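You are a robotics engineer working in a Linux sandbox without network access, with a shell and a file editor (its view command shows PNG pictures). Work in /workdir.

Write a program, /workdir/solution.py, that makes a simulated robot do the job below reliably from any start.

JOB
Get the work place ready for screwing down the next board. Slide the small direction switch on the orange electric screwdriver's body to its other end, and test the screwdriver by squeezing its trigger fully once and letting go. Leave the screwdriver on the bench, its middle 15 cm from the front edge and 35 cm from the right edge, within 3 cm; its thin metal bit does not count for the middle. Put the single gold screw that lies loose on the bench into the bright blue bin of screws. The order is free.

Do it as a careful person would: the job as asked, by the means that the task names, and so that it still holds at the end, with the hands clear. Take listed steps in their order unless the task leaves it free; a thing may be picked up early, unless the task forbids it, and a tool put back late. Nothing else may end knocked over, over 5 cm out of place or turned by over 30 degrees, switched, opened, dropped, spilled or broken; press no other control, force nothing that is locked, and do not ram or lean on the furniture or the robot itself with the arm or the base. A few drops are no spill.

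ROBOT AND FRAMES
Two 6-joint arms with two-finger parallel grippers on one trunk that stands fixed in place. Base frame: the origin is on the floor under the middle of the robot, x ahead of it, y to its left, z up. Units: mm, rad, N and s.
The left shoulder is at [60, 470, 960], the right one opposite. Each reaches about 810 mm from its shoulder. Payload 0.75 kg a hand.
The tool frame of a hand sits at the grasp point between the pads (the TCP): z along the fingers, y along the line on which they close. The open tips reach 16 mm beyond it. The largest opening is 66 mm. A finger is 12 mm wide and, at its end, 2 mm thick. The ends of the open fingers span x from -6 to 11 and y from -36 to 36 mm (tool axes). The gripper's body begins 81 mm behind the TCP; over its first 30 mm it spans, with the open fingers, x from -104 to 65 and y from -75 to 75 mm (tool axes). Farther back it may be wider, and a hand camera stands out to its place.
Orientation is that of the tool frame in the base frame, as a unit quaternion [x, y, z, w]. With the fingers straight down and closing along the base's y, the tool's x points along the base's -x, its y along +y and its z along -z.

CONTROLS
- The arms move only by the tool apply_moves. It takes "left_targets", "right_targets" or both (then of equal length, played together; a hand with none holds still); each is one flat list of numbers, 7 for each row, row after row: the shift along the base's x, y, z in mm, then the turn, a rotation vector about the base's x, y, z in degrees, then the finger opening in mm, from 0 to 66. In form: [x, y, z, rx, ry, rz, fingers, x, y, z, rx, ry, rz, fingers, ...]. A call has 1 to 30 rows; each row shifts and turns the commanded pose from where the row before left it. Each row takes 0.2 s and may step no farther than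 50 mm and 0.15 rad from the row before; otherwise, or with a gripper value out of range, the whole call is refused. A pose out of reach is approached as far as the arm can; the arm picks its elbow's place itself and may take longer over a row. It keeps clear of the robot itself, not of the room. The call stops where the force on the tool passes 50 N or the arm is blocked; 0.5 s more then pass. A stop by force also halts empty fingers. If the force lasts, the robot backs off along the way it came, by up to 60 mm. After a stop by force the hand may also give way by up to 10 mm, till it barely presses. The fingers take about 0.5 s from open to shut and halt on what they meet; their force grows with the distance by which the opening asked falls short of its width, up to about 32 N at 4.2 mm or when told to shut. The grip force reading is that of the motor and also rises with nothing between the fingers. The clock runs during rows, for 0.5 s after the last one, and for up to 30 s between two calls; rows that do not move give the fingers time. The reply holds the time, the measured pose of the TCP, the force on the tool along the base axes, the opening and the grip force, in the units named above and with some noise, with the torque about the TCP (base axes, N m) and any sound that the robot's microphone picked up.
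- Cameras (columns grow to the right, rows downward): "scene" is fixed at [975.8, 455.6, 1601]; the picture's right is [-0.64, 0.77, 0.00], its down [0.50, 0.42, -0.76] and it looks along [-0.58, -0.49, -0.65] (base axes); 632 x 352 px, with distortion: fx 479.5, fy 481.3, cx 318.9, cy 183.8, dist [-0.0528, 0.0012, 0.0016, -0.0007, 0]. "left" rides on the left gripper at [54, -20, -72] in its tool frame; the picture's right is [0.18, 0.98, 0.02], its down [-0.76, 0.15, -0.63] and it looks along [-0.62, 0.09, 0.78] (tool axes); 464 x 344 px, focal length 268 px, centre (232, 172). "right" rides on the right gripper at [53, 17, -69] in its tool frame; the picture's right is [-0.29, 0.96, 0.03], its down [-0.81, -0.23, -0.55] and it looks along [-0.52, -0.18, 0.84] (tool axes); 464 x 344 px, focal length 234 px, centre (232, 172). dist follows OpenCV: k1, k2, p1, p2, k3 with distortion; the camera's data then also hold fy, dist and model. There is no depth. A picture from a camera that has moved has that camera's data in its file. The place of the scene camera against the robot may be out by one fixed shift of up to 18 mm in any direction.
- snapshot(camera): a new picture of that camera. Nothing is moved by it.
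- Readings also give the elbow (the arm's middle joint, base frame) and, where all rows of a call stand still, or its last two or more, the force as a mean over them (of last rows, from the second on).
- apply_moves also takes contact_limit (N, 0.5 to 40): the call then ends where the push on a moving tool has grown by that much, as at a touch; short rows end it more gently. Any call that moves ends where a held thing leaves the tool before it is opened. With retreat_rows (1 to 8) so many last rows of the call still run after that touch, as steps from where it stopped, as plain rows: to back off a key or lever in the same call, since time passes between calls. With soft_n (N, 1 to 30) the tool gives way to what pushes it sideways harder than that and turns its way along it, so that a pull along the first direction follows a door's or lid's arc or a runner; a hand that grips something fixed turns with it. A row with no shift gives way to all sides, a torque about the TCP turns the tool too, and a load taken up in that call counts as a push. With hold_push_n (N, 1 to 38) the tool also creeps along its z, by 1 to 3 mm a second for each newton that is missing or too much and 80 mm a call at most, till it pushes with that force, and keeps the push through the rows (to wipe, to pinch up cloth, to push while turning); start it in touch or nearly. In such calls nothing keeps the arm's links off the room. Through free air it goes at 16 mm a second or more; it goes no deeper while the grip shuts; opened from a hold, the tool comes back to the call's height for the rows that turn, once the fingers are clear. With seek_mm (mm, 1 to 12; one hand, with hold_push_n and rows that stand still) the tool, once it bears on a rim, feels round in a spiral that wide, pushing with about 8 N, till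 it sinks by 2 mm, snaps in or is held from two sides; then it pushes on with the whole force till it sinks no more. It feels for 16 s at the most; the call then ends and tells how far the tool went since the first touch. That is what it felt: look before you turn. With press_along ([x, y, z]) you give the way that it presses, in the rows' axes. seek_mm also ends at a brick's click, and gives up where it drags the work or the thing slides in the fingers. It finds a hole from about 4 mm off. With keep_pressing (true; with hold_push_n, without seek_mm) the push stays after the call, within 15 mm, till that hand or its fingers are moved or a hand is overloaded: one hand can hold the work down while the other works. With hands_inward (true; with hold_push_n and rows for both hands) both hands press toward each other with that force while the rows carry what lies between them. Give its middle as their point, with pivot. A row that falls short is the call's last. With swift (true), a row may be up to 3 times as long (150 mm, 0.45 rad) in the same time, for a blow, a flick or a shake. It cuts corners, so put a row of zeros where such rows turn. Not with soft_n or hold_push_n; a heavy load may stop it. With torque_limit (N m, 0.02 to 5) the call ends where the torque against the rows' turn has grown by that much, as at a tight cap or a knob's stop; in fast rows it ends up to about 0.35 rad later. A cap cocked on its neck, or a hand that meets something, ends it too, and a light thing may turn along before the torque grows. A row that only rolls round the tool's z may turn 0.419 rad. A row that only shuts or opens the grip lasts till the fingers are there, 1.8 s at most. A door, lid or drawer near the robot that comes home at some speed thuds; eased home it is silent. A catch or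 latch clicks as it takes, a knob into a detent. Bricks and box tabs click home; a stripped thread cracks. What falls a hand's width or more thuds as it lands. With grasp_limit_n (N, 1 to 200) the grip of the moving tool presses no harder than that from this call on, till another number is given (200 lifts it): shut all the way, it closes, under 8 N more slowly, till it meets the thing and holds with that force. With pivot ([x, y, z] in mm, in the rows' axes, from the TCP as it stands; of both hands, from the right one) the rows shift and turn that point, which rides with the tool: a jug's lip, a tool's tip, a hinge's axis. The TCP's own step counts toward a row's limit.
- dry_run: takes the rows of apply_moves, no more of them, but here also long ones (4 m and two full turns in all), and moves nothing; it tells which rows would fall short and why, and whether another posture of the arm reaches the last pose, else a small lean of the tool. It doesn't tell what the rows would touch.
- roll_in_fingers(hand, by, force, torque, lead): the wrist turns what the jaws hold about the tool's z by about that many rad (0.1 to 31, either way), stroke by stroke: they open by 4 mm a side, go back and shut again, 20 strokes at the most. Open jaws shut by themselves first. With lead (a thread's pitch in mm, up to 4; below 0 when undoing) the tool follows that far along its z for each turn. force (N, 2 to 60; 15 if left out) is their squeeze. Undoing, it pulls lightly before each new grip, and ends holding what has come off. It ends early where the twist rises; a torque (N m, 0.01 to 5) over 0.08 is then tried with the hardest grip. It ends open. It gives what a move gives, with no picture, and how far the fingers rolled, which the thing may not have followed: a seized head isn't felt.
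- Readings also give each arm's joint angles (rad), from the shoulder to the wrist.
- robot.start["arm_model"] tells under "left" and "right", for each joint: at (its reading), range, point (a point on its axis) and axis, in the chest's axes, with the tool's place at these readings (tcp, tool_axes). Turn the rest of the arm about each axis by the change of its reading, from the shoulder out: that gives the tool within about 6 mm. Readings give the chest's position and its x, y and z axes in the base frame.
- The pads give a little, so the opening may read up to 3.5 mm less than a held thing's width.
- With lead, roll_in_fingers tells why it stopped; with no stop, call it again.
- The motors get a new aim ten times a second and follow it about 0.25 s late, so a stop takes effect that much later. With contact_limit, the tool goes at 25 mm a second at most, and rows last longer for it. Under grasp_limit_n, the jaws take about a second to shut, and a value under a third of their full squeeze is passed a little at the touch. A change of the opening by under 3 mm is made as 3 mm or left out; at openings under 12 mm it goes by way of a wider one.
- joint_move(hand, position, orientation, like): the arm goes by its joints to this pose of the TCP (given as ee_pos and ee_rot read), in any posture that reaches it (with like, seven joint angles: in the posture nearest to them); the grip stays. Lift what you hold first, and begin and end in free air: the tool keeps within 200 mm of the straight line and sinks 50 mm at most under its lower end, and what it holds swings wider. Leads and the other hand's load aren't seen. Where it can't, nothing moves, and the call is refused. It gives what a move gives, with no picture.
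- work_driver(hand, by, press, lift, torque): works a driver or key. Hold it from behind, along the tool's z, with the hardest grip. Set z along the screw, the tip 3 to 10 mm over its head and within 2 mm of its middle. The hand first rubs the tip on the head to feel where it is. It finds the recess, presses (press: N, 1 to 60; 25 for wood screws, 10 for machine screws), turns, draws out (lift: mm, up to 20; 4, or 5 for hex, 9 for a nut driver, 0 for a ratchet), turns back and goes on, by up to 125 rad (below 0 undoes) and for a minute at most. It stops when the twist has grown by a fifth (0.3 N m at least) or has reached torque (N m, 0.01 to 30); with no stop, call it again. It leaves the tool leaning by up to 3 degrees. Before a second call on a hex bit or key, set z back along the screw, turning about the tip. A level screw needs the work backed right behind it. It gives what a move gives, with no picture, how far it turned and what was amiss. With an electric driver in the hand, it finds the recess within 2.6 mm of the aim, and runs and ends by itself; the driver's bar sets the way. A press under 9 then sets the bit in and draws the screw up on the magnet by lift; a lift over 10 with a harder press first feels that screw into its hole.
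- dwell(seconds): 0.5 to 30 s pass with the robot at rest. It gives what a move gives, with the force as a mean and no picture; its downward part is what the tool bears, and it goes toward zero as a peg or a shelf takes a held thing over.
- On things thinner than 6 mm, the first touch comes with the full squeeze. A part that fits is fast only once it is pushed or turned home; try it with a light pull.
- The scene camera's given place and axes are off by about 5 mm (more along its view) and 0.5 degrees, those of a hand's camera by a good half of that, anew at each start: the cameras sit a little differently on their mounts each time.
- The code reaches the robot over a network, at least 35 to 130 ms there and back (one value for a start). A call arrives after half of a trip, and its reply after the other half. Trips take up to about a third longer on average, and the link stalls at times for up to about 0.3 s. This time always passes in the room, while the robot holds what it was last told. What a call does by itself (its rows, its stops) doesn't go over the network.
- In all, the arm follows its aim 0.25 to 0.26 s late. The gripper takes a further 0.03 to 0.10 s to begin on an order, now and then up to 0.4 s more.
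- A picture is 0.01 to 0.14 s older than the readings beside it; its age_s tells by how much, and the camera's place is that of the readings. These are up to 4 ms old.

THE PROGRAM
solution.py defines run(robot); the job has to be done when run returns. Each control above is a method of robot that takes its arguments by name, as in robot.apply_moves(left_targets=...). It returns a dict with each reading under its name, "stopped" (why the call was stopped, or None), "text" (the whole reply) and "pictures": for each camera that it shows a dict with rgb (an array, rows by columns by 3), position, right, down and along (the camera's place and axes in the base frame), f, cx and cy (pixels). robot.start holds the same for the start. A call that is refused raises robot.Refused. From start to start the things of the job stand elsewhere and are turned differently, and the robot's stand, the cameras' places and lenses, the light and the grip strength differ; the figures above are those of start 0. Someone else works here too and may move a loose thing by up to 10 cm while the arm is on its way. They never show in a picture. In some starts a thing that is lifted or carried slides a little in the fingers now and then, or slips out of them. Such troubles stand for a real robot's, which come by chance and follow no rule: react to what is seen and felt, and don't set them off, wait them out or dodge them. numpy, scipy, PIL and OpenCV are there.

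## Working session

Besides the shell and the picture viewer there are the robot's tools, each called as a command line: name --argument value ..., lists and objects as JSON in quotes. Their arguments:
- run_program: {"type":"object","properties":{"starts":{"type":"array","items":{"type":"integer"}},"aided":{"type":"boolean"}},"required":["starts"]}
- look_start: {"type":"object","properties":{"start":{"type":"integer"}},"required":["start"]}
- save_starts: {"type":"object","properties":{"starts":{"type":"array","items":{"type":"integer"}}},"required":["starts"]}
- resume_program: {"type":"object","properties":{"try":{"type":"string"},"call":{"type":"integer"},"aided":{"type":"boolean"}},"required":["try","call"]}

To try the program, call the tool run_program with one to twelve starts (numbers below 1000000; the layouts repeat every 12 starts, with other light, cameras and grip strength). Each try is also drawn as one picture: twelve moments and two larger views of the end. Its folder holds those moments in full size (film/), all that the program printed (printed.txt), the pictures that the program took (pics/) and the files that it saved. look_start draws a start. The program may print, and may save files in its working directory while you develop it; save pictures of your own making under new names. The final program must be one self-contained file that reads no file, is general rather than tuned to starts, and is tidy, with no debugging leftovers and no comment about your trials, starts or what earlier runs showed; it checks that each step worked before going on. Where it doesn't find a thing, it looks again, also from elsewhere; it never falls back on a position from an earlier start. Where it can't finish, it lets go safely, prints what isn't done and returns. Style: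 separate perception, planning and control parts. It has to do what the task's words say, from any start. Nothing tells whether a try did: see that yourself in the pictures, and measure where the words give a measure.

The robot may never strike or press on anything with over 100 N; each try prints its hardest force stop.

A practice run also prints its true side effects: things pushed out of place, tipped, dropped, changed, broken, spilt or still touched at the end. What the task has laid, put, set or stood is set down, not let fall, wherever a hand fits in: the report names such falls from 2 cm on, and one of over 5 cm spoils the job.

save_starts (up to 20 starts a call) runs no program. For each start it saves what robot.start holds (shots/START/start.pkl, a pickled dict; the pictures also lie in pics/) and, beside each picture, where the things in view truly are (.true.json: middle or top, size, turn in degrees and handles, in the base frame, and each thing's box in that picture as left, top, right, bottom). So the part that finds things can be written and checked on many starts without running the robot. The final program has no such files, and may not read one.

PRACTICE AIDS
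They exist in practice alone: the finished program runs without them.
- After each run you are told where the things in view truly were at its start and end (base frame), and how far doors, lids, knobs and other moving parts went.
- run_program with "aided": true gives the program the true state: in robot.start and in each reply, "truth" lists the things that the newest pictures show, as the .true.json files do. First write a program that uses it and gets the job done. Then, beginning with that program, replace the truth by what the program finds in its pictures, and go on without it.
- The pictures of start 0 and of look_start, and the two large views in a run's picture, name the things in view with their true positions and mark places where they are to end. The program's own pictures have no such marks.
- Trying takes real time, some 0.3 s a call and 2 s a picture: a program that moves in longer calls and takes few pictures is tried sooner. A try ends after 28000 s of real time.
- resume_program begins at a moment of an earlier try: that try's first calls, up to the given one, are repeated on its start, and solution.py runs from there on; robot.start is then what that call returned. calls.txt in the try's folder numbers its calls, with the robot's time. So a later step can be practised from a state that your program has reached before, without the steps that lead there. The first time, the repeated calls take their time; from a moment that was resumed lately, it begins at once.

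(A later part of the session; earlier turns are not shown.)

```bash
cd /workdir && cat src/30_driver.py
```

```text
@dataclass
class Bench:
    """The bench's front right corner, and the angle of the way from its front to its back."""
    corner: np.ndarray
    angle: float

    def point(self, from_front, from_right):
        return (self.corner + from_front * heading(self.angle)
                + from_right * heading(self.angle + np.pi / 2))

    def distances(self, points):
        """(from the front edge, from the right edge)"""
        away = points - self.corner
        return away @ heading(self.angle), away @ heading(self.angle + np.pi / 2)


def trim_points(view, z):
    """Points at bench height on thin bright lines, like the trim on the bench's edges."""
    light = cv2.GaussianBlur(view.rgb.min(2).astype(np.float32), (0, 0), 0.7)
    ridge = cv2.morphologyEx(light, cv2.MORPH_TOPHAT, np.ones((7, 7), np.uint8))
    crest = (ridge > 22) & (ridge > 0.7 * ndimage.maximum_filter(ridge, 3)) & view.clear
    points = view.on_level(np.argwhere(crest)[:, ::-1], z)
    return points[np.linalg.norm(points - view.place, axis=1) < 800]


def longest_line(point_sets, origin, angles):
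    """The line best covered by the views' points among those that lie behind `origin` along
    one of these normals: (angle of the normal, offset along it, mm covered in all views)."""
    best = (0.0, 0.0, 0.0)
    offsets, stretches = np.arange(-900, -20, 2.0), np.arange(-800, 801, 8.0)
    for angle in angles:
        cover = np.zeros(len(offsets) - 1)
        for points in point_sets:
            away = points - origin
            hits = np.histogram2d(away @ heading(angle), away @ heading(angle + np.pi / 2),
                                  (offsets, stretches))[0] > 0
            cover += 4.0 * (hits.sum(1) + ndimage.maximum_filter1d(hits, 3, axis=0).sum(1))
        cover -= ndimage.percentile_filter(cover, 75, 31)
        if cover.max() > best[2]:
            best = (angle, offsets[cover.argmax()] + 1, cover.max())
    return best


def find_bench(views, inside):
    """Finds the front and right edges from a point on the bench top; None if not seen."""
    point_sets = [trim_points(view, inside[2]) for view in views]
    angle, front, cover = longest_line(point_sets, inside, np.radians(np.arange(-25, 25.1, 0.25)))
    if cover < 300:
        return None
    depths = [(points - inside) @ heading(angle) - front for points in point_sets]
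    behind = [points[(depth > 10) & (depth < 330)] for points, depth in zip(point_sets, depths)]
    _, right, cover = longest_line(behind, inside, angle + np.radians(np.arange(89, 91.1, 0.25)))
    bench = Bench(inside + front * heading(angle) + right * heading(angle + np.pi / 2), angle)
    on_front = np.concatenate([p[np.abs(d) < 4] for p, d in zip(point_sets, depths)])
    along = bench.distances(on_front)[1]
    within, beyond = ((along > 0) & (along < 80)).sum(), ((along < -10) & (along > -90)).sum()
    return bench if cover > 120 and within > 10 + 2 * beyond else None


@dataclass
class Driver:
    """The screwdriver lying on the bench. Stations run from its middle toward its bit."""
    middle: np.ndarray
    angle: float
    knob: float = None      # station of the direction switch's knob, if seen
    roll: float = 0.0       # of the knob from straight up, toward the trigger's side

    RADIUS = 22.3
    ORANGE_FRONT = 20.0
    BALANCE = -3.0
    KNOB_MID_TRAVEL, KNOB_TRAVEL, KNOB_LENGTH = 0.5, 9.0, 7.0
    TRIGGER_END, TRIGGER_PROUD = 65.0, 8.0
    TRIGGER_HOME = 39.5     # width over the grip and the fully pressed trigger

    @property
    def along(self):
        return heading(self.angle)

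    @property
    def across(self):
        return heading(self.angle - np.pi / 2)

    @property
    def switch_side(self):
        """+1 with the knob toward the bit, -1 with it toward the cord."""
        return 1 if self.knob > self.KNOB_MID_TRAVEL else -1

    def point(self, station, radius=0.0, roll=0.0):
        station, radius, roll = (np.asarray(v, float)[..., None] for v in (station, radius, roll))
        return (self.middle + station * self.along
                + radius * (np.cos(roll) * UP + np.sin(roll) * self.across))


def redness(view):
    return cv2.GaussianBlur(view.rgb.astype(np.float32) @ np.float32([1, -0.8, -0.2]), (0, 0), 0.7)


def solid_patches(mask):
    """Masks of the sizeable patches in a mask, their holes filled, the largest first."""
    labels, _ = ndimage.label(ndimage.binary_opening(ndimage.binary_fill_holes(mask), iterations=2))
    sizes = np.bincount(labels.ravel())[1:]
    return [labels == i + 1 for i in np.argsort(-sizes)[:12] if sizes[i] > 120]


def orange_blobs(view):
    """The orange patches in a view, with the glare that lies on them."""
    orange = (redness(view) > 42) & view.clear
    glare = (view.rgb[..., 0] > 205) & (redness(view) > -5) & view.clear
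    between = cv2.morphologyEx(np.uint8(orange), cv2.MORPH_CLOSE, np.ones((61, 61), np.uint8)) > 0
    return solid_patches(orange | glare & ndimage.binary_dilation(between, iterations=3))


def ring_contrast(view, driver):
    """How clearly the grip's thin orange rings show where this pose has them."""
    grip = driver.point(np.arange(36.0, 94)[None], 17, np.linspace(-0.4, 0.4, 5)[:, None])
    profile = view.sample(redness(view), grip).mean(0)[view.sees(grip).all(0)]
    if len(profile) < 25:
        return 0.0
    return float(np.percentile(ndimage.white_tophat(profile, 11), 85))


def guess_driver(view, bench_z):
    """Rough pose from an orange patch of the body's shape with a ringed grip at one end."""
    best, best_score = None, 6.0
    for blob in orange_blobs(view):
        points = view.on_level(np.argwhere(blob)[:, ::-1], bench_z + Driver.RADIUS)
        (x, y), sides, degrees = cv2.minAreaRect(points[:, :2].astype(np.float32))
        solid = blob.sum() > 0.8 * cv2.contourArea(cv2.convexHull(np.argwhere(blob).astype(np.int32)))
        if not (solid and 80 < max(sides) < 240 and 32 < min(sides) < 90):
            continue
        axis = np.radians(degrees + (90 if sides[0] < sides[1] else 0))
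        for angle in (wrap(axis), wrap(axis + np.pi)):
            centred, stations = Driver(np.array([x, y, points[0, 2]]), angle), np.arange(130.0)
            on_body = view.sample(blob, centred.point(stations[None], Driver.RADIUS))[0] > 0.5
            driver = Driver(centred.point((stations * on_body).max() - Driver.ORANGE_FRONT), angle)
            score = ring_contrast(view, driver)
            if score > best_score:
                best, best_score = driver, score
    return best


def fit_driver(view, guess):
    """Exact pose from the outline of the orange body; None if it is not near the guess."""
    core = guess.point(np.arange(-70.0, 15, 3)[None], Driver.RADIUS, np.linspace(-1, 1, 9)[:, None])
    blob = max(orange_blobs(view), key=lambda b: view.sample(b, core).sum(), default=None)
    if blob is None:
        return None
    free = ndimage.binary_erosion(view.clear, iterations=3)
    rim = ndimage.binary_dilation(blob) & ~ndimage.binary_erosion(blob) & free
    rays = view.rays(np.argwhere(rim)[:, ::-1])

    def posed(values):
        return Driver(guess.middle + [values[0], values[1], 0], guess.angle + values[2] / 50)

    def passes(values):
        """For each ray: its offset from the axis, its station there and where it meets the skin."""
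        driver = posed(values)
        eye, slope = view.place - driver.middle, rays @ driver.along
        offset = unit(np.cross(rays, driver.along)) @ eye
        nearest = (slope * (eye @ driver.along) - rays @ eye) / (1 - slope ** 2)
        inside = np.sqrt(np.maximum(Driver.RADIUS ** 2 - offset ** 2, 0) / (1 - slope ** 2))
        station = eye @ driver.along + nearest * slope
        return offset, station, station - inside * slope

    values = np.array([0.0, 0.0, 0.0, Driver.RADIUS])
    for gate in (14, 8, 4, 3):
        offset, station, skin = passes(values)
        flank = (np.abs(np.abs(offset) - values[3]) < gate) & (station > -75) & (station < 14 - gate)
        front = (np.abs(offset) < 14) & (np.abs(skin - Driver.ORANGE_FRONT) < 2 * gate)
        if min((flank & (offset > 0)).sum(), (flank & (offset < 0)).sum(), 2 * front.sum()) < 24:
            return None

        def misses(trial):
            offset, _, skin = passes(trial)
            return np.r_[np.abs(offset[flank]) - trial[3], skin[front] - Driver.ORANGE_FRONT,
                         trial[3] - Driver.RADIUS]

        values = least_squares(misses, values, loss="soft_l1").x
    driver = posed(values)
    collar = driver.point(Driver.ORANGE_FRONT + np.arange(4.0, 10)[None], Driver.RADIUS,
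                          np.linspace(-0.5, 0.5, 9)[:, None])
    grey = view.sample(blob, collar) < 0.5
    stray = (np.abs(offset) > values[3] + 3) & (station > -75)
    if abs(values[3] - Driver.RADIUS) > 3 or stray.sum() > flank.sum() or grey.mean() < 0.8:
        return None
    return with_knob(view, driver)


def collar_in_place(view, driver):
    """Whether the orange body ends where this pose has it; works from close by."""
    orange = sum(orange_blobs(view), np.zeros(view.clear.shape))
    rolls = np.linspace(-0.7, 0.7, 9)[:, None]
    body, grip = (driver.point(Driver.ORANGE_FRONT + sign * np.arange(5.0, 10)[None], Driver.RADIUS, rolls)
                  for sign in (-1, 1))
    return view.sample(orange, body).mean() > 0.6 and view.sample(orange, grip).mean() < 0.3


def with_knob(view, driver):
    """Adds where the switch's dark knob sits on the body, if the view shows it."""
    pitch, radius = 0.25, Driver.RADIUS + 2.5
    stations, rolls = np.arange(-14, 16, pitch), np.arange(-26, 26, pitch) / radius
    skin = driver.point(stations[None], radius, rolls[:, None])
    red = view.sample(view.rgb[..., 0], skin)
    seen = view.sees(skin)
    if seen.mean() < 0.3:
        return driver
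    pattern = np.ones((64, 46), np.float32)
    pattern[12:52, 6:34] = 0
    score = cv2.matchTemplate(red, pattern, cv2.TM_CCOEFF_NORMED)
    score[cv2.matchTemplate(np.float32(~seen), np.ones_like(pattern), cv2.TM_CCORR) > 0.5] = 0
    _, best, _, (column, row) = cv2.minMaxLoc(score)
    if best < 0.65:
        return driver
    return replace(driver, knob=stations[column + 20] - pitch / 2, roll=rolls[row + 32])
```

```bash
cd /workdir && cat src/40_small.py src/50_planning.py
```

```text
@dataclass
class Bin:
    """An open box that stands on the bench; `angle` is that of its long side."""
    foot: np.ndarray
    angle: float
    scale: float = 1.0

    HEIGHT, HEAP = 46.0, 19.0
    RIM, BASE = (59.0, 30.0), (52.0, 24.0)      # half sides

    def corners(self, half_sides, height):
        signs = np.array([[1, 1], [-1, 1], [-1, -1], [1, -1]])
        sides = np.array([heading(self.angle), heading(self.angle + np.pi / 2)])
        return self.foot + self.scale * ((signs * half_sides) @ sides + height * UP)

    def edge_points(self):
        """Points round its rim and its base."""
        rings = self.corners(self.RIM, self.HEIGHT), self.corners(self.BASE, 2.0)
        return np.concatenate([np.linspace(ring[i - 1], ring[i], 30) for ring in rings for i in range(4)])

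    def covers(self, point, margin=0.0):
        away = point - self.foot
        local = np.abs([away @ heading(self.angle), away @ heading(self.angle + np.pi / 2)])
        return bool((local < self.scale * np.array(self.RIM) + margin).all())


def find_bin(view, bench_z):
    """The bright blue bin with gold screws in it, fitted to its outline; None if not seen."""
    red, green, blue = cv2.split(cv2.GaussianBlur(view.rgb.astype(np.float32), (0, 0), 0.7))
    blueness = (blue - 0.6 * red - 0.4 * green) / (np.minimum(blue, 150) + 40)
    wall, gold = (blueness > 0.27) & view.clear, (red + green > 2 * blue + 30) & view.clear
    free = ndimage.binary_erosion(view.clear, iterations=4)
    for blob in (patch & wall for linked in (wall | gold, wall) for patch in linked_patches(linked, wall)):
        hull = cv2.convexHull(np.argwhere(blob)[:, ::-1].astype(np.int32))
        whole = cv2.fillConvexPoly(np.zeros(blob.shape, np.uint8), hull, 1) > 0
        core = ndimage.binary_erosion(whole, iterations=int(np.sqrt(whole.sum()) / 18) + 1)
        solid = ndimage.binary_fill_holes(ndimage.binary_closing(blob | core, iterations=2))
        outline = solid & ~ndimage.binary_erosion(solid)
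        rim = np.argwhere(outline & free & ndimage.binary_dilation(blob))[:, ::-1]
        bright = np.percentile(blueness[blob], 70) > 0.45
        if bright and (whole & gold).sum() > 20 and len(rim) > 0.35 * outline.sum():
            box = fit_bin(view, rim[::3].astype(float), bench_z)
            if box is not None:
                return box
    return None


def linked_patches(mask, counted):
    """The three patches of a mask, small gaps bridged, that hold most of the counted pixels."""
    labels, _ = ndimage.label(ndimage.binary_closing(mask, iterations=2))
    sizes = np.bincount(labels[counted], minlength=1)[1:]
    return [labels == i + 1 for i in np.argsort(-sizes)[:3] if sizes[i] > 300]


def fit_bin(view, outline, bench_z):
    def posed(values):
        return Bin(at_height(values, bench_z), values[2] / 50, 1 + values[3] / 50)

    def misses(values):
        box = posed(values)
        corners = np.r_[box.corners(Bin.RIM, Bin.HEIGHT), box.corners(Bin.BASE, 0.0)]
        pixels = view.project(corners)
        hull = pixels[cv2.convexHull(pixels.astype(np.float32), returnPoints=False)[:, 0]]
        normals = unit((np.roll(hull, -1, axis=0) - hull)[:, ::-1] * [1, -1])
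        outside = ((outline[:, None] - hull) * normals).sum(2).max(1)
        return np.r_[(outside - 0.7) * mm_per_pixel, 2 * values[3]]

    centre = view.on_level(outline.mean(0), bench_z + Bin.HEIGHT / 2)
    mm_per_pixel = np.linalg.norm(centre - view.place) / view.focal[0]
    fits = [least_squares(misses, [centre[0], centre[1], 50 * angle, 0.0], loss="soft_l1", max_nfev=40)
            for angle in np.radians([0, 45, 90, 135])]
    best = min(fits, key=lambda fit: fit.cost)
    box = posed(best.x)
    rim = box.corners(Bin.RIM, Bin.HEIGHT)
    mouth = np.linspace(np.linspace(rim[0], rim[1], 12), np.linspace(rim[3], rim[2], 12), 6)
    close = np.percentile(np.abs(best.fun), 65) < 1.5 + mm_per_pixel and abs(box.scale - 1) < 0.2
    return box if close and view.sees(mouth).mean() > 0.45 else None


@dataclass
class Screw:
    centre: np.ndarray
    angle: float
    score: float

    LIKELY, SURE = 0.025, 0.12      # scores: worth a close look; beyond doubt in a close look


def find_screws(view, bench, bench_z):
    """Small, thin, brass-coloured things that lie by themselves on the bench, the best first."""
    pitch = 0.7
    grid = level_grid(view.on_level(view.centre * [1, 0.55], bench_z + 2),
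                      min(0.9 * (view.place[2] - bench_z), 280), pitch)
    from_front, from_right = bench.distances(grid)
    valid = view.sees(grid) & (unit(view.place - grid)[..., 2] > 0.6) & (from_front > 6) & (from_right > 6)
    image = view.sample(view.rgb, grid)
    ground = cv2.medianBlur(np.uint8(image), 25).astype(np.float32)
    change = cv2.GaussianBlur(np.log((image + 15) / (ground + 15)), (0, 0), 1.0)
    brass = (change[..., 0] + change[..., 1]) / 2 - change[..., 2]
    salience = np.maximum(-change[..., 2], 0) + 1.5 * np.maximum(brass, 0)
    clutter = np.abs(change).max(2) > 0.22
    labels, _ = ndimage.label(ndimage.binary_closing((salience > 0.2) & valid, iterations=2))
    found = []
    for label, box in enumerate(ndimage.find_objects(labels), 1):
        near = tuple(slice(max(side.start - 14, 0), side.stop + 14) for side in box)
        blob = labels[near] == label
        if not 15 < blob.sum() * pitch ** 2 < 220:
            continue
        core = blob & (salience[near] > 0.4 * np.percentile(salience[near][blob], 90))
        points = grid[near][core]
        axes = np.linalg.eigh(np.cov(points[:, :2].T, aweights=salience[near][core]))[1]
        local = points[:, :2] @ axes
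        width, length = np.ptp(local, axis=0) + pitch
        gap = ndimage.distance_transform_edt(~blob) * pitch
        around = (gap > 3) & (gap < 9) & valid[near]
        alone = valid[near][gap < 2].all() and around.any() and clutter[near][around].mean() < 0.15
        colour = np.percentile(brass[near][core], 80)
        if 10 < length < 28 and width < min(11, 0.7 * length) and alone and colour > 0.07:
            centre = at_height(axes @ (local.max(0) + local.min(0)) / 2, bench_z)
            likeness = np.exp(-((length - 18) / 7) ** 2)
            found.append(Screw(centre, bearing(axes[:, 1]), likeness * colour * salience[near][core].mean()))
    return sorted(found, key=lambda screw: -screw.score)


def ranked_places(screws):
    """The distinct places of these sightings, those with the most evidence first."""
    def evidence(screw):
        return sum(other.score for other in screws if level_distance(other.centre, screw.centre) < 12)

    places = []
    for screw in sorted(screws, key=evidence, reverse=True):
        if evidence(screw) > Screw.LIKELY and all(level_distance(screw.centre, p) > 30 for p in places):
            places.append(screw.centre)
    return places


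# ======================================================================== planning

SWITCH_OPENING = 42.0   # of the fingers as they come down round the switch's knob
SWITCH_GAP = 6.0        # between the knob and the finger that will push it


def hand_axes(yaw, nod=0.0, rock=0.0):
    """Tool axes with the fingers down and the camera looking toward `yaw`. `nod` makes the
    camera look more steeply down; `rock` lifts the finger on the tool's +y side."""
    return Rotation.from_euler("ZXY", [yaw, rock, nod]).as_matrix() @ FINGERS_DOWN


def reaches(chain, tip, tool):
    to_wrist = tip - chain.hand_length * tool[:, 2] - chain.shoulder
    twist = wrap(bearing(tool[:, 1]) - np.pi / 2 - bearing(to_wrist))
    return (np.linalg.norm(to_wrist) < 0.96 * chain.span and np.hypot(*to_wrist[:2]) > 150
            and abs(twist) < 2.7)


def leaned_into_reach(chain, tip, tool):
    """The tool axes with the least outward lean that lets the arm reach; None if none does."""
    hinge = heading(bearing(tip - chain.shoulder) - np.pi / 2)
    leaned = (turn(hinge * lean) @ tool for lean in np.radians(np.arange(0, 41, 2)))
    return next((axes for axes in leaned if reaches(chain, tip, axes)), None)


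def pulled_into_reach(chain, tip, tool):
    """A point near `tip`, at its height, that the arm reaches with these tool axes."""
    easy = at_height(chain.shoulder + 330 * heading(bearing(tip - chain.shoulder)), tip[2])
    nearer = (tip + share * (easy - tip) for share in np.linspace(0, 1, 41))
    return next((point for point in nearer if reaches(chain, point, tool)), easy)


def viewpoint(chain, calibration, target, height, yaw, nod):
    """(tip, tool) from which `target` shows in the clear part of the hand camera's picture.
    A target too far out for that is looked at less steeply."""
    for flatter in np.radians([0, 8, 16, 24]):
        tool = turn(flatter * heading(bearing(target - chain.shoulder) - np.pi / 2)) @ hand_axes(yaw, nod)
        sight, to_tip = tool @ calibration.sight, tool @ (TIP - calibration.mount_place)
        tip = target + sight * (height - to_tip[2]) / sight[2] + to_tip
        if reaches(chain, tip, tool):
            break
    return pulled_into_reach(chain, tip, tool), tool


def straight_path(chain, start, end, stride, swing=0.12):
    """Poses (tip, tool) on a straight line, at most `stride` mm and `swing` rad apart. The wrist
    turns the way that its range allows."""
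    def twist_and_lean(tip, tool):
        facing = bearing(tip - chain.shoulder)
        yaw = facing + wrap(bearing(tool[:, 1]) - np.pi / 2 - facing)
        return np.r_[tip, yaw, turn_vector(tool @ hand_axes(yaw).T)]

    first, last = twist_and_lean(*start), twist_and_lean(*end)
    way = last - first
    count = max(np.linalg.norm(way[:3]) / stride, (abs(way[3]) + np.linalg.norm(way[4:])) / swing, 1)
    between = np.linspace(first, last, int(np.ceil(count)) + 1)
    return [(p[:3], turn(p[4:]) @ hand_axes(p[3])) for p in between]


def above(tip, tool, z):
    """The point at height z from which the fingers point at `tip`."""
    return tip + tool[:, 2] * (z - tip[2]) / tool[2, 2]


def reachable_tool(chain, tip, choices):
    """The first of these tool axes with which the arm gets to `tip`, leaned if need be."""
    for tool in choices:
        leaned = leaned_into_reach(chain, tip, tool)
        if leaned is not None:
            return leaned
    raise StepFailed("it is out of the arm's reach")


def astride(chain, driver, centre):
    """(tip, tool) with a finger on either side of this point of the screwdriver."""
    tool = reachable_tool(chain, centre, [hand_axes(driver.angle + half) for half in (np.pi, 0)])
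    return centre + tool[:, 2] * min(10, 18 - WIDE_OPEN / 2 * abs(tool[2, 1])), tool


def body_grip(chain, driver):
    return astride(chain, driver, driver.point(Driver.BALANCE))


def trigger_grip(chain, driver):
    return astride(chain, driver, driver.point(Driver.TRIGGER_END, Driver.TRIGGER_PROUD / 2, np.pi / 2))


def switch_grip(chain, driver):
    """(tip, tool) with one finger on the body and the other just clear of it beyond the knob,
    so that shutting the hand draws the knob to its other end and holds the body still."""
    side = driver.switch_side
    station = driver.knob + side * (Driver.KNOB_LENGTH / 2 + SWITCH_GAP - SWITCH_OPENING / 2)
    tip = driver.point(station, Driver.RADIUS + 0.7, driver.roll)
    ways = sorted((1, -1), key=lambda way: abs(wrap(driver.angle - way * np.pi / 2)))
    return tip, reachable_tool(chain, tip, [
        hand_axes(driver.angle - way * np.pi / 2, rock=way * side * np.radians(1.6)) for way in ways])


def finger_gap(tip, tool, opening, points):
    """How far these points stay from the space that the open fingers take."""
    x, y, depth = ((points - tip) @ tool + TIP * [1, 0, 0]).T
    far, near, thick = finger_section(np.maximum(-depth, 0))
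    return np.max([far - x, x - near, np.abs(y) - opening / 2 - thick], axis=0).min()


def screw_pinch(chain, screw, box):
    """(tip, tool, opening) to pinch the screw: as upright, as square to it and as wide open as
    the arm's reach and the bin's walls allow."""
    edges = box.edge_points()
    best, best_cost = None, np.inf
    for half, skew, nod, rock, opening in product((0, 180), range(-90, 90, 15), range(-35, 36, 5),
                                                  range(-15, 16, 5), (26, 18)):
        yaw = screw.angle + np.radians(half + skew)
        tool = hand_axes(yaw, np.radians(nod), np.radians(rock))
        tip = screw.centre + UP * (opening / 2 * abs(tool[2, 1]) + 4.8 * abs(tool[2, 0]))
        room = opening - 6 - 13 * abs(np.sin(np.radians(skew)))
        cost = ((skew / 25) ** 2 + (nod / 15) ** 2 + (rock / 6) ** 2 + 30 / max(room, 0.1)
                + abs(wrap(yaw - bearing(tip - chain.shoulder))))
        if cost < best_cost and reaches(chain, tip, tool):
            cost += 2 * max(7 - finger_gap(tip, tool, opening, edges), 0) ** 1.5
            if cost < best_cost:
                best, best_cost = (tip, tool, float(opening)), cost
    if best is None:
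        raise StepFailed("the screw is out of the arm's reach")
    return best


def bin_release(chain, box):
    """(tip, tool) on the heap of screws in the bin, the fingers opening along its length."""
    neck = box.foot + 0.7 * Bin.HEIGHT * UP
    facing = bearing(neck - chain.shoulder)
    tool = reachable_tool(chain, neck, [hand_axes(facing + wrap(box.angle + np.pi / 2 - facing, np.pi))])
    return above(neck, tool, box.foot[2] + Bin.HEAP), tool
```

```bash
cd /workdir && cat src/60_control.py
```

```text
# ======================================================================== control

class Arm:
    """Moves one hand by its true pose. The joints stick, so every move is a step from where
    the hand is found to be, and exact places are come at from above."""

    CRUISE = 110.0      # height of the tip over the bench on its way from place to place

    def __init__(self, robot, side):
        self.robot, self.side = robot, side
        self.chain = Chain(robot.start, side)
        self.posture = Posture(robot.start, side, self.chain)
        self.opening = WIDE_OPEN    # as commanded
        first = View(robot.start["pictures"][side], self.posture)
        self.calibration = Calibration(first, BENCH_HEIGHT)
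        self.calibration.learn_mount(first)

    @property
    def pose(self):
        """True (tip, tool axes)."""
        tcp, tool = self.posture.corrected(self.calibration.offsets)
        return tcp + tool @ TIP, tool

    @property
    def tip(self):
        return self.pose[0]

    @property
    def bench_z(self):
        return self.calibration.bench_z

    @property
    def holding(self):
        return self.posture.opening > self.opening + 1.0

    def look(self, learn=False):
        view = View(self.robot.snapshot(camera=self.side)["pictures"][self.side], self.posture)
        if learn:
            self.calibration.learn_mount(view)
        return self.calibration.adopt(view)

    def look_at(self, target, height, yaw=0.0, nod=0.0, learn=False):
        """A view of a point, with the tip about this high over it."""
        self.travel(*viewpoint(self.chain, self.calibration, target, height, yaw, nod))
        return self.look(learn)

    def _send(self, steps, **options):
        rows = [float(v) for step in steps for v in step] + [0.0] * 6 + [float(self.opening)]
        reply = self.robot.apply_moves(**{self.side + "_targets": rows}, **options)
        self.posture = Posture(reply, self.side, self.chain)
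        return reply

    def _follow(self, angle_path):
        """Shifts the command as the tool shifts along these joint readings; True if unhindered."""
        poses = [self.chain.forward(angles) for angles in angle_path]
        steps = [np.r_[b[0] - a[0], np.degrees(turn_vector(b[1] @ a[1].T)), self.opening]
                 for a, b in zip(poses, poses[1:])]
        return all(self._send(steps[i:i + 29])["stopped"] is None for i in range(0, len(steps), 29))

    def move(self, tip, tool, stride=30.0):
        """One straight move, `stride` mm a row; True if unhindered."""
        offsets = self.calibration.offsets
        angles, angle_path = self.posture.angles + offsets, []
        for point, axes in straight_path(self.chain, self.pose, (tip, tool), stride):
            angles = self.chain.inverse(point - axes @ TIP, axes, angles)
            angle_path.append(angles - offsets)
        return self._follow(angle_path)

    def rise_to(self, z):
        """Straight up. The shoulder's slack is taken up first, or the tip would drag inward."""
        start, tool = self.pose
        enough = z - max(4.0, 0.1 * (z - self.bench_z))
        if start[2] < enough:
            self._follow([self.posture.angles, self.posture.angles - [0, 0.03, 0, 0, 0, 0]])
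        for _ in range(5):
            if self.tip[2] < enough:
                self.move(pulled_into_reach(self.chain, at_height(start, z), tool), tool, 15)

    def travel(self, tip, tool):
        """To a pose, by a way that keeps over the things on the bench."""
        cruise = self.bench_z + self.CRUISE
        self.rise_to(cruise)
        if not self.move(above(tip, tool, max(tip[2], cruise)), tool):
            raise StepFailed(f"the {self.side} arm met or lost something on its way")
        if tip[2] < cruise - 1 and not self.lower_to(tip, tool):
            raise StepFailed(f"the {self.side} hand met something on its way down")

    def carry(self, tip, tool):
        """Level to a pose, in short stretches that keep the height, while the hand holds on."""
        for point, axes in straight_path(self.chain, self.pose, (tip, tool), 25, 0.3)[1:]:
            if self.holding and not self.move(at_height(point, tip[2]), axes, 10):
                break

    def park(self):
        self.travel(self.chain.shoulder * [1, 0.9, 1] + [280, 0, 60], FINGERS_DOWN)

    def lower_to(self, tip, tool):
        """Down in shrinking steps that also steer; False if the hand meets something first."""
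        free_push = None
        for _ in range(24):
            z = self.tip[2]
            if z - tip[2] < 1.2:
                break
            longest = max(z - self.bench_z - 70, 10)    # short steps where things may be met
            drop = np.clip(min(z - tip[2], max(0.55 * (z - tip[2]), 5)), 2, longest)
            if not self.move(above(tip, tool, z - drop), tool, 12):
                return False
            if self.tip[2] < z - 0.8 * drop:
                free_push = self.posture.force[2]
            elif self.posture.force[2] > (20 if free_push is None else free_push + 8):
                break
        return self.tip[2] - tip[2] < 3

    def touch_down(self, tip, tool, push):
        """Down onto a surface expected at `tip`, till the hand bears on it with `push` N."""
        if not self.lower_to(above(tip, tool, tip[2] + 6), tool):
            return False
        free_push, aim = self.posture.force[2], tip
        for _ in range(40):
            (x, y, z), now = self.pose
            steering = aim is tip and z > tip[2] + 2.5
            if aim is tip and not steering:
                aim = np.array([x, y, z])
            if not self.move(at_height(aim, z - 1.5), tool if steering else now):
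                break
            if self.posture.force[2] > free_push + push and self.tip[2] > z - 1:
                return True
            if self.tip[2] < z - 1.2:
                free_push = (free_push + self.posture.force[2]) / 2
            if self.tip[2] < tip[2] - 10:
                break
        return False

    def set_fingers(self, opening, rate=WIDE_OPEN, shift=np.zeros(3)):
        """Opens or shuts by `rate` mm a row while the hand shifts; True if a click was heard."""
        count = int(np.clip(np.ceil(abs(opening - self.opening) / rate), 1, 24))
        rows = [np.r_[shift / count, 0, 0, 0, width]
                for width in np.linspace(self.opening, opening, count + 1)[1:]]
        self.opening = opening
        return "click" in str(self._send(rows + [[0] * 6 + [opening]] * 4).get("heard"))

    def draw_shut(self, way, least):
        """Shuts by moving one finger along `way` while the other stays, till something clicks;
        then takes the sideways strain off the arm."""
        aim = self.tip
        for opening in np.arange(self.opening - 4, least - 0.1, -4):
            aim = aim + 2 * way
            if self.set_fingers(opening, shift=2 * way):
                break
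        self.set_fingers(self.posture.opening + 4, shift=((self.tip - aim) @ way - 2) * way)

    def let_go(self):
        """Sets down whatever the hand holds, where it is, and lifts the open hand clear."""
        if self.holding:
            tip, tool = self.pose
            self.lower_to(at_height(tip, self.bench_z + 2), tool)
        if self.opening < WIDE_OPEN:
            self.set_fingers(min(1.5 * self.posture.opening + 12, WIDE_OPEN), rate=10)
        self.rise_to(self.bench_z + self.CRUISE)
        if self.opening < WIDE_OPEN:
            self.set_fingers(WIDE_OPEN)
```

```bash
cd /workdir && cat src/70_job.py; cat dev/logger.py; cat dev/sub.py
```

```text
# ======================================================================== the job

def scene_view(robot):
    return View(robot.snapshot(camera="scene")["pictures"]["scene"])


def survey_views(arm, centre, looks):
    """Views of the bench; each look is (x and y from `centre`, height, yaw and nod in degrees)."""
    return [arm.look_at(at_height(centre + [x, y, 0], arm.bench_z), height,
                        np.radians(yaw), np.radians(nod), learn=True)
            for x, y, height, yaw, nod in looks]


class DriverWork:
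    """Measures the bench and handles the screwdriver."""

    SURVEY = ([(0, 0, 260, 0, 15), (-110, -230, 260, 0, 15), (-70, -250, 220, -70, 0),
               (0, 0, 150, -70, 0), (0, 0, 115, 0, 0)],
              [(-170, -400, 260, -40, 15), (-170, 0, 240, 20, 15), (-40, -120, 130, 40, -10)],
              [(-120, -400, 240, -90, 0), (-240, -280, 220, 0, 10), (-40, 120, 180, 30, 0)])
    NEAR_ENOUGH = 12.0      # to its place
    CARRY_HEIGHT = 15.0
    CARRY_OPENING = 36.0    # the full squeeze, yet too wide to catch the knob after a slip

    def __init__(self, arm):
        self.arm = arm
        self.bench = self.driver = self.first_knob = None

    def survey(self):
        """Calibrates the arm and finds the bench's edges, from views round the screwdriver."""
        arm, views = self.arm, []
        self.driver = self.search()
        for looks in self.SURVEY:
            views += survey_views(arm, self.driver.middle, looks)
            if arm.calibration.fit(views, self.driver.middle + [0, -80, 0]):
                self.bench = find_bench(views, at_height(self.driver.middle, arm.bench_z))
                if self.bench is not None:
                    return
        raise StepFailed("the bench's top and edges could not be made out")

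    def search(self):
        """A rough pose of the screwdriver, wherever it lies in front of the arm."""
        arm = self.arm
        for x, y in ((400, 200), (520, 200), (280, 200), (400, 420), (400, 0), (520, 380), (260, 400)):
            view = arm.look_at(at_height(arm.chain.shoulder + [x, y, 0], arm.bench_z), 280)
            guess = guess_driver(view, arm.bench_z) or guess_driver(scene_view(arm.robot), arm.bench_z)
            if guess is None or level_distance(guess.middle, arm.chain.shoulder) > 750:
                continue
            guess = guess_driver(arm.look_at(guess.middle, 220), arm.bench_z)
            if guess is not None:
                return guess
        raise StepFailed("the screwdriver is nowhere to be seen")

    def locate(self):
        """Looks at the screwdriver from the side, where its switch shows best."""
        arm = self.arm
        for height, skew in ((105, 0.0), (105, 0.0), (150, 0.3), (120, -0.3), (190, 0.0)):
            expected = replace(self.driver, middle=at_height(self.driver.middle, arm.bench_z + Driver.RADIUS))
            view = arm.look_at(expected.point(-10), height, wrap(expected.angle - np.pi / 2, np.pi) + skew)
            guess = guess_driver(view, arm.bench_z)
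            seen = fit_driver(view, expected) or (guess and fit_driver(view, guess))
            self.driver = seen or guess or self.search()
            if seen and seen.knob is not None and level_distance(seen.middle, expected.middle) < 35:
                return
        raise StepFailed("the screwdriver could not be seen clearly")

    def hover(self, grip):
        """Brings the hand over one of the planned grips and looks again; gives its (tip, tool)."""
        arm = self.arm
        tip, tool = grip(arm.chain, self.driver)
        arm.travel(above(tip, tool, arm.bench_z + 68), tool)
        seen = fit_driver(arm.look(), self.driver)
        if seen is None or level_distance(seen.middle, self.driver.middle) > 8:
            raise StepFailed("the screwdriver was no longer where it had been seen")
        self.driver = replace(self.driver, middle=seen.middle, angle=seen.angle)
        return grip(arm.chain, self.driver)

    def straddle(self, grip):
        if not self.arm.lower_to(*self.hover(grip)):
            raise StepFailed("the fingers met something on their way round the screwdriver")
        if not collar_in_place(self.arm.look(), self.driver):
            raise StepFailed("the screwdriver did not lie between the fingers as it should")

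    def place(self):
        """Lays the screwdriver at its place, unless it lies there."""
        goal = self.bench.point(FROM_FRONT, FROM_RIGHT)
        self.locate()
        if level_distance(self.driver.middle, goal) > self.NEAR_ENOUGH:
            self.carry_by(at_height(goal - self.driver.middle, 0))
            self.locate()
        if level_distance(self.driver.middle, goal) > self.NEAR_ENOUGH:
            raise StepFailed("the screwdriver did not come to rest at its place")

    def carry_by(self, shift):
        arm = self.arm
        self.straddle(body_grip)
        arm.set_fingers(self.CARRY_OPENING, rate=10)
        if abs(arm.posture.opening - 2 * Driver.RADIUS) > 5:
            raise StepFailed("the fingers did not shut on the screwdriver's body")
        start, tool = arm.pose
        arm.rise_to(start[2] + self.CARRY_HEIGHT)
        arm.carry(start + shift + self.CARRY_HEIGHT * UP, tool)
        self.driver = replace(self.driver, middle=self.driver.middle + at_height(arm.tip - start, 0))
        if not arm.holding:
            raise StepFailed("the screwdriver slipped out of the fingers")
        arm.lower_to(start + shift - UP, tool)
        arm.set_fingers(WIDE_OPEN, rate=6)

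    def switch_over(self):
        arm = self.arm
        for push in (18, 24, 30):
            if self.switched():
                return
            arm.set_fingers(SWITCH_OPENING)
            if not arm.touch_down(*self.hover(switch_grip), push):
                raise StepFailed("the finger did not come down on the screwdriver's body")
            arm.draw_shut(-self.driver.switch_side * self.driver.along, 14)
            arm.rise_to(arm.bench_z + arm.CRUISE)
            arm.set_fingers(WIDE_OPEN)
        if not self.switched():
            raise StepFailed("the switch did not go over")

    def switched(self):
        """Looks whether the knob stands at the other end from where it was first seen."""
        self.locate()
        if self.first_knob is None:
            self.first_knob = self.driver.knob
        return abs(self.driver.knob - self.first_knob) > 0.85 * Driver.KNOB_TRAVEL

    def test_trigger(self):
        arm = self.arm
        self.locate()
        self.straddle(trigger_grip)
        clicked = arm.set_fingers(0, rate=10)
        pressed_home = abs(arm.posture.opening - Driver.TRIGGER_HOME) < 1.5
        arm.set_fingers(WIDE_OPEN)
        if not (clicked or pressed_home):
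            raise StepFailed("the trigger did not go all the way in")


class ScrewWork:
    """Puts the loose screw into the bright blue bin."""

    SURVEY = ([(-60, 300, 240, 0, 15), (80, 220, 240, 0, 0), (-60, 70, 240, 0, 15), (0, -90, 220, -90, 0),
               (40, -60, 200, -20, 0), (0, -90, 140, -45, -15), (-40, 40, 130, -70, 0)],
              [(-40, -100, 150, 0, 0), (-30, 160, 200, -90, 15), (60, -120, 160, -110, 0)])

    def __init__(self, arm, bench, driver):
        self.arm, self.bench, self.driver = arm, bench, driver
        self.box, self.leads = None, []

    def survey(self):
        """Calibrates the arm from views of the bench before it; notes what these show."""
        arm, views = self.arm, []
        arm.calibration.bench_z = self.bench.corner[2]
        centre = self.spot(140, 0)
        for looks in self.SURVEY:
            views += survey_views(arm, centre, looks)
            if arm.calibration.fit(views, centre):
                self.box = next(filter(None, (find_bin(view, arm.bench_z) for view in views)), None)
                self.leads = ranked_places([screw for view in views for screw in self.screws_in(view)])
                return
        raise StepFailed("the bench's top could not be made out")

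    def spot(self, from_front, y):
        """The point of the bench top that lies this far from its front edge, at the base's y."""
        edge = self.bench.point(from_front, 0)
        return at_height(self.bench.point(from_front, (y - edge[1]) / np.cos(self.bench.angle)), self.arm.bench_z)

    def screws_in(self, view):
        """The things in a view that may be the loose screw."""
        body = self.driver.point(np.arange(-120, 121, 20))
        return [screw for screw in find_screws(view, self.bench, self.arm.bench_z)
                if not (self.box and self.box.covers(screw.centre, -8))
                and min(level_distance(screw.centre, point) for point in body) > 45
                and level_distance(screw.centre, self.arm.chain.shoulder) < 720]

    def sweep(self, height, rows, columns):
        """Views that cover the bench in front of the arm, one by one."""
        for from_front, y in product(rows, columns):
            yield self.arm.look_at(self.spot(from_front, y), height)

    def locate_bin(self):
        arm = self.arm
        views = self.sweep(260, (110, 240, 10), (260, 40, 480))
        rough = self.box
        while True:
            if rough is not None:
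                yaw = bearing(bin_release(arm.chain, rough)[1][:, 1]) - np.pi / 2
                seen = find_bin(arm.look_at(rough.foot + Bin.HEIGHT * UP, 130, yaw), arm.bench_z)
                if seen is not None:
                    self.box = seen
                    return
            view = next(views, None)
            if view is None:
                raise StepFailed("the bright blue bin is nowhere to be seen")
            rough = find_bin(view, arm.bench_z) or find_bin(scene_view(arm.robot), arm.bench_z)

    def locate_screw(self):
        """Takes a close look at each place that may hold the screw, till one does."""
        views = self.sweep(170, (60, 160, 260), (120, 300, -40, 480))
        while True:
            for place in self.leads[:3]:
                for screw in self.screws_in(self.arm.look_at(place, self.arm.CRUISE)):
                    if screw.score > Screw.SURE:
                        self.leads = [screw.centre]
                        return screw
            view = next(views, None)
            if view is None:
                raise StepFailed("no loose screw is to be seen on the bench")
            self.leads = ranked_places(self.screws_in(view))

    def pick_up(self, screw):
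        arm = self.arm
        tip, tool, opening = screw_pinch(arm.chain, screw, self.box)
        arm.set_fingers(opening)
        arm.travel(above(tip, tool, tip[2] + 25), tool)
        seen = [s for s in self.screws_in(arm.look()) if level_distance(s.centre, screw.centre) < 8]
        if not seen:
            raise StepFailed("the screw was no longer where it had been seen")
        if not arm.touch_down(tip + seen[0].centre - screw.centre, tool, 3):
            raise StepFailed("the fingers did not come down on the bench beside the screw")
        arm.set_fingers(0, rate=6)
        if not arm.holding:
            raise StepFailed("the fingers missed the screw")

    def bring_over_bin(self):
        arm = self.arm
        over_rim = arm.bench_z + Bin.HEIGHT + 26
        arm.rise_to(over_rim)
        for go in (arm.carry, arm.travel, arm.travel):
            tip, tool = bin_release(arm.chain, self.box)
            go(above(tip, tool, over_rim), tool)
            if not arm.holding:
                self.leads.insert(0, at_height(arm.tip, arm.bench_z))
                raise StepFailed("the screw slipped out of the fingers")
            seen = find_bin(arm.look(), arm.bench_z)
            if seen is not None and level_distance(seen.foot, self.box.foot) < 15:
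                self.box = seen
                return
            self.locate_bin()
        raise StepFailed("the bin was no longer where it had been seen")

    def put_away(self):
        arm = self.arm
        self.locate_bin()
        self.pick_up(self.locate_screw())
        self.bring_over_bin()
        arm.lower_to(*bin_release(arm.chain, self.box))
        if arm.tip[2] > arm.bench_z + Bin.HEAP + 12:
            raise StepFailed("the fingers did not get down into the bin")
        arm.set_fingers(14)
        arm.let_go()
        for place in (self.box.foot, self.leads[0]):
            if any(screw.score > Screw.SURE for screw in self.screws_in(arm.look_at(place, 140))):
                raise StepFailed("a screw still lies on the bench")


def attempt(arm, step, tries=5):
    """Runs a step till it works, letting go safely after each failure. Gives None if it worked,
    else the last trouble."""
    trouble = None
    for _ in range(tries):
        try:
            step()
            return None
        except (StepFailed, arm.robot.Refused) as error:
            trouble = str(error)
        with suppress(arm.robot.Refused):
            arm.let_go()
    return trouble


def run(robot):
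    left, right = Arm(robot, "left"), Arm(robot, "right")
    driver_work = DriverWork(right)
    troubles = {"the whole job": attempt(left, left.park) or attempt(right, driver_work.survey, 2)}
    if driver_work.bench is not None:
        attempt(right, driver_work.place)       # the arm reaches it well there; checked last
        troubles["sliding the switch"] = attempt(right, driver_work.switch_over)
        troubles["testing the trigger"] = attempt(right, driver_work.test_trigger)
        screw_work = ScrewWork(left, driver_work.bench, driver_work.driver)
        troubles["putting the screw into the bin"] = (attempt(right, right.park)
                                                      or attempt(left, screw_work.survey, 2)
                                                      or attempt(left, screw_work.put_away))
        troubles["taking the left hand clear"] = attempt(left, left.park)
        troubles["laying the screwdriver at its place"] = attempt(right, driver_work.place)
    troubles["taking the right hand clear"] = attempt(right, right.park)
    undone = [f"Not done: {what} ({trouble})." for what, trouble in troubles.items() if trouble]
    print("\n".join(undone) or "The job is done.")


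# ---- development logger
import pickle as _pk, traceback as _tb, builtins as _b
np.set_printoptions(precision=1, suppress=True, linewidth=200)
_out = open('o.txt', 'w')
def print(*a): _b.print(*a, file=_out, flush=True)
class _Log:
    def __init__(s, robot): s.r = robot; s.start = robot.start; s.Refused = robot.Refused; s.log = [('start', {}, robot.start)]; s.truth = {}
    def __getattr__(s, n):
        def f(**k):
            r = getattr(s.r, n)(**k); s.log.append((n, k, r))
            s.truth = {t['name']: t for t in r.get('truth', [])}
            if r['stopped']: print('STOP', len(s.log) - 1, r['stopped'])
            for l in r['text'].split('\n'):
                if n == 'apply_moves' and not l.startswith(('left', 'right', 'clock', 'chest', 'stop')): print('TEXT', len(s.log) - 1, l)
            return r
        return f
_run = run
def run(robot):
    global LOG
    if 'arm_model' not in robot.start or len(robot.start['pictures']) < 3:
        st = dict(robot.apply_moves(right_targets=[0] * 6 + [66])); st.setdefault('arm_model', robot.start.get('arm_model') or _MODEL)
        st['pictures'] = {c: robot.snapshot(camera=c)['pictures'][c] for c in ('left', 'right')}; robot.start = st
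    LOG = _Log(robot)
    try: _run(LOG)
    except Exception: print(_tb.format_exc()); _b.print('EXCEPTION')
    finally:
        _pk.dump(LOG.log, open('log.pkl', 'wb'))
        for a in _ARMS: _pk.dump(a.calibration.__dict__, open(f'cal_{a.side}.pkl', 'wb'))
def _sf(s, *a): Exception.__init__(s, *a); print('trouble', len(LOG.log) - 1, *a)
StepFailed.__init__ = _sf
def _spy(cls, name, show):
    f = getattr(cls, name)
    def g(s, *a, **k):
        r = f(s, *a, **k); t = show(s, r)
        if t is not None: print(name, len(LOG.log) - 1, *t)
        return r
    setattr(cls, name, g)
_spy(Calibration, 'fit', lambda s, r: None if r else (r, np.degrees(s.errors[:9]), s.bench_z, len(s.mount_shifts)))
_ARMS = []; _init = Arm.__init__
def _reg(s, *a): _init(s, *a); _ARMS.append(s)
Arm.__init__ = _reg
_MODEL = {'left': {'at': [1.06727, 0.41277, 0.0, 0.91979, 0.00052, 1.82579, 1.06622], 'range': [[-3.05433, 3.05433], [-1.81514, 1.22173], [0.0, 0.0], [0.03491, 3.10669], [-3.05433, 3.05433], [-1.8326, 2.19911], [-3.05433, 3.05433]], 'point': [[60.0, 470.0, -48.1], [60.0, 470.0, 0.0], [60.0, 470.0, 0.0], [144.4, 316.8, 250.9], [238.2, 146.6, 298.1], [285.0, 61.5, 321.7], [284.2, 63.0, 217.0]], 'axis': [[0.0, 0.0, -1.0], [0.8759, 0.4825, 0.0], [0.0, 0.0, 0.0], [0.8759, 0.4825, 0.0], [-0.4689, 0.8511, -0.2361], [0.8759, 0.4824, -0.0004], [0.0085, -0.0144, 0.9999]], 'slides': [False, False, False, False, False, False, False], 'tcp': [283.4, 64.4, 122.0], 'tool_axes': [[-1.0, 0.0003, 0.0077], [0.0004, 0.9999, 0.0144], [-0.0077, 0.0144, -0.9999]]}, 'right': {'at': [0.67579, -0.00942, 0.0, 1.59244, -0.00087, 1.57167, 0.67335], 'range': [[-3.05433, 3.05433], [-1.81514, 1.22173], [0.0, 0.0], [0.03491, 3.10669], [-3.05433, 3.05433], [-1.8326, 2.19911], [-3.05433, 3.05433]], 'point': [[60.0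, -470.0, -48.0], [60.0, -470.0, 0.0], [60.0, -470.0, 0.0], [104.2, -434.5, 300.6], [260.3, -309.5, 298.1], [338.3, -246.9, 296.9], [337.3, -247.8, 192.2]], 'axis': [[0.0, 0.0, 1.0], [-0.6255, 0.7803, 0.0], [0.0, 0.0, 0.0], [-0.6255, 0.7803, 0.0], [0.7802, 0.6254, -0.0121], [-0.6255, 0.7802, -0.0009], [-0.0095, -0.0088, -0.9999]], 'slides': [False, False, False, False, False, False, False], 'tcp': [336.5, -248.7, 97.2], 'tool_axes': [[-1.0, -0.0016, 0.0087], [-0.0016, 1.0, -0.0088], [-0.0087, -0.0088, -0.9999]]}}
def sub(p,a,b):
    p='/workdir/src/'+p if not p.startswith('dev') else '/workdir/'+p
    import glob;p=glob.glob(p+'*')[0]
    s=open(p).read();assert s.count(a)==1,(p,s.count(a),a);open(p,'w').write(s.replace(a,b))
def between(p,a,b,new):
    import glob;p=glob.glob('/workdir/src/'+p+'*')[0]
    s=open(p).read();i=s.index(a);j=s.index(b,i) if b else len(s);open(p,'w').write(s[:i]+new+s[j:])
```

```bash
cd /workdir && cat dev/rp.py dev/t5.py dev/t7.py dev/ev.py dev/t2.py dev/util.py; ls; ls runs 2>/dev/null | tail -40; nproc
```

```text
import pickle,time,glob,sys,os
exec(''.join(open(f).read() for f in sorted(glob.glob('/workdir/src/*.py'))))
np.set_printoptions(precision=1,suppress=True,linewidth=200,floatmode='fixed',sign=' ')
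def replay(run,h='right',n=5):
    d=glob.glob(f'/workdir/runs/{run}*')[0] if not os.path.isdir(f'/workdir/runs/{run}') else f'/workdir/runs/{run}'
    L=pickle.load(open(d+'/log.pkl','rb'));ch=Chain(L[0][2],h);post=Posture(L[0][2],h,ch);V={};TH={}
    v0=View(L[0][2]['pictures'][h],post);cal=Calibration(v0,780)
    for i,(nm,k,r) in enumerate(L):
        if h+'_ee_pos' in r: post=Posture(r,h,ch)
        if nm=='snapshot' and k['camera']==h: V[i]=View(r['pictures'][h],post);TH[i]={t['name']:t for t in r.get('truth',[])}
    S=list(V.values())[:n];cf=d+f'/cal_{h}.pkl'
    if os.path.exists(cf): cal.__dict__.update(pickle.load(open(cf,'rb')))
    else:
        for v in [v0]+S: cal.learn_mount(v)
        cal.fit(S,np.mean([v.on_level([232,80],780) for v in S],0));pickle.dump(cal.__dict__,open(cf,'wb'))
    for v in V.values(): cal.adopt(v)
    return L,cal,V,TH
exec(open('/workdir/dev/rp.py').read())
L,cal,V,TH=replay(sys.argv[1])
d=None
for i,v in V.items():
    t=TH[i].get('electric screwdriver')
    g=guess_driver(v,cal.bench_z)
    e=(fit_driver(v,d) if d else None) or (fit_driver(v,g) if g else None)
    d=e or d or g
    print(i,'h%d'%(v.place[2]-cal.bench_z),'op%d'%v.posture.opening,'G' if g else '-',e and (e.middle[:2],np.r_[np.degrees(e.angle),-99 if e.knob is None else e.knob,np.degrees(e.roll)]),t and (t['centre'][:2],t['yaw']+180),TH[i].get('direction switch',{}).get('now'))
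exec(open('/workdir/dev/rp.py').read())
for r in sorted(sum([glob.glob('/workdir/runs/'+a+'*') for a in sys.argv[1:]],[])):
    r=os.path.basename(r);L,cal,V,TH=replay(r,'left');o=[]
    for i,v in V.items():
        b=find_bin(v,cal.bench_z);t=TH[i].get('bright blue parts bin')
        if b or t: o.append('%d:%s'%(v.place[2]-cal.bench_z,('%d,%d'%tuple((b.foot-(t['centre'] if t else 0))[:2])) if b else '-'))
    print(r,' '.join(o[:16]))
# summary of aided dev runs
import pickle,glob,sys,numpy as np,os
n=sys.argv[1] if len(sys.argv)>1 else sorted(os.listdir('/workdir/runs'))[-1][:3]
for d in sorted(glob.glob(f'/workdir/runs/{n}*')):
    L=pickle.load(open(d+'/log.pkl','rb'));T={};moved=[];F=0
    for i,l in enumerate(L):
        for t in l[2].get('truth',[]):
            o=T.get(t['name']);T[t['name']]=t
        for h in ('left','right'):
            if h+'_force' in l[2]: F=max(F,np.linalg.norm(l[2][h+'_force']))
    o=f"{os.path.basename(d)} calls {len(L)} Fmax {F:.0f}"
    if 'teal mat' in T:
        m=T['teal mat'];a=np.radians(m['yaw']+90);e=np.array(T['electric screwdriver']['centre'])-m['top']
        o+=' drv %+.0f,%+.0f'%(e[0]*np.cos(a)+e[1]*np.sin(a),-e[0]*np.sin(a)+e[1]*np.cos(a)-10)
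        o+=' dz '+','.join('%+.0f'%(pickle.load(open(d+f'/cal_{h}.pkl','rb'))['bench_z']-m['top'][2]) for h in ('right','left'))
        if 'thin stray screw' in T: o+=' screw %s'%(np.array(T['thin stray screw']['centre'])-T['bright blue parts bin']['centre']+[0,0,23]).astype(int).tolist()
    o+=' trig '+','.join(str(l[2]['right_opening']) for l in L if l[0]=='apply_moves' and l[1].get('right_targets',[1])[-1]==0)
    lines=open(d+'/o.txt').read().splitlines();c=sum('heard: click' in l for l in lines)
    print(o,'clicks',c,'DONE' if 'The job is done.' in lines else '')
    for l in [l for l in lines if 'heard: click' not in l and l!='The job is done.'][:9]: print('    ',l[:150].replace('; the commanded pose is now the measured one',''))
import pickle,time,glob,sys
sys.path.insert(0,'/workdir/dev')
from util import load
exec(''.join(open(f).read() for f in sorted(glob.glob('/workdir/src/[1-3]*.py'))))
for s in range(40):
    d,th=load(s);t=th['electric screwdriver'];o=str(s)
    for c in ('scene','right'):
        v=View(d['pictures'][c]);g=guess_driver(v,780)
        o+=' '+(str(np.r_[(g.middle-t['centre'])[:2],np.degrees(wrap(g.angle-np.radians(t['yaw']+180))),ring_contrast(v,g)].astype(int).tolist()).replace(' ','') if g else '-')
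    print(o,end=' | ')
import pickle,json,numpy as np,cv2
def load(s):
    d=pickle.load(open(f'/workdir/shots/{s}/start.pkl','rb'))
    th={}
    for c in ['scene','right','left']:
        for t in json.load(open(f'/workdir/shots/{s}/pics/000_{c}.true.json'))['things']:
            th[t['name']]=t
    return d,th
def project(p,P):
    P=np.asarray(P,float)-np.asarray(p['position'])
    x=P@np.asarray(p['right']);y=P@np.asarray(p['down']);z=P@np.asarray(p['along'])
    x=x/z;y=y/z
    if 'dist' in p:
        k1,k2,p1,p2,k3=p['dist'];r=x*x+y*y;g=1+k1*r+k2*r*r+k3*r**3
        x,y=x*g+2*p1*x*y+p2*(r+2*x*x),y*g+p1*(r+2*y*y)+2*p2*x*y
    return np.stack([p['cx']+p['f']*x,p['cy']+p.get('fy',p['f'])*y],-1)
def bench(th):
    m=th['teal mat'];a=np.radians(m['yaw']+90)
    fwd=np.array([np.cos(a),np.sin(a),0]);left=np.array([-np.sin(a),np.cos(a),0])
    goal=np.array(m['top'])+10*left
    return goal,fwd,left
def rect(p,o,u,v,ur,vr,s=1):
    U,V=np.meshgrid(np.arange(ur[0],ur[1],s),np.arange(vr[0],vr[1],s))
    q=project(p,o+U[...,None]*u+V[...,None]*v).astype(np.float32)
    return cv2.remap(p['rgb'],q[...,0],q[...,1],cv2.INTER_CUBIC)
__pycache__
build.sh
dev
pics
runs
shots
solution.py
src
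start0
tab.py
002_start1
003_start2
004_start0
004_start2
004_start7
006_start2
007_start2
008_start4
008_start7
009_start0
009_start7
009_start9
010_start7
011_start0
011_start2
011_start8
011_start9
012_start1
012_start10
012_start11
012_start2
012_start3
012_start5
012_start6
012_start7
2
```

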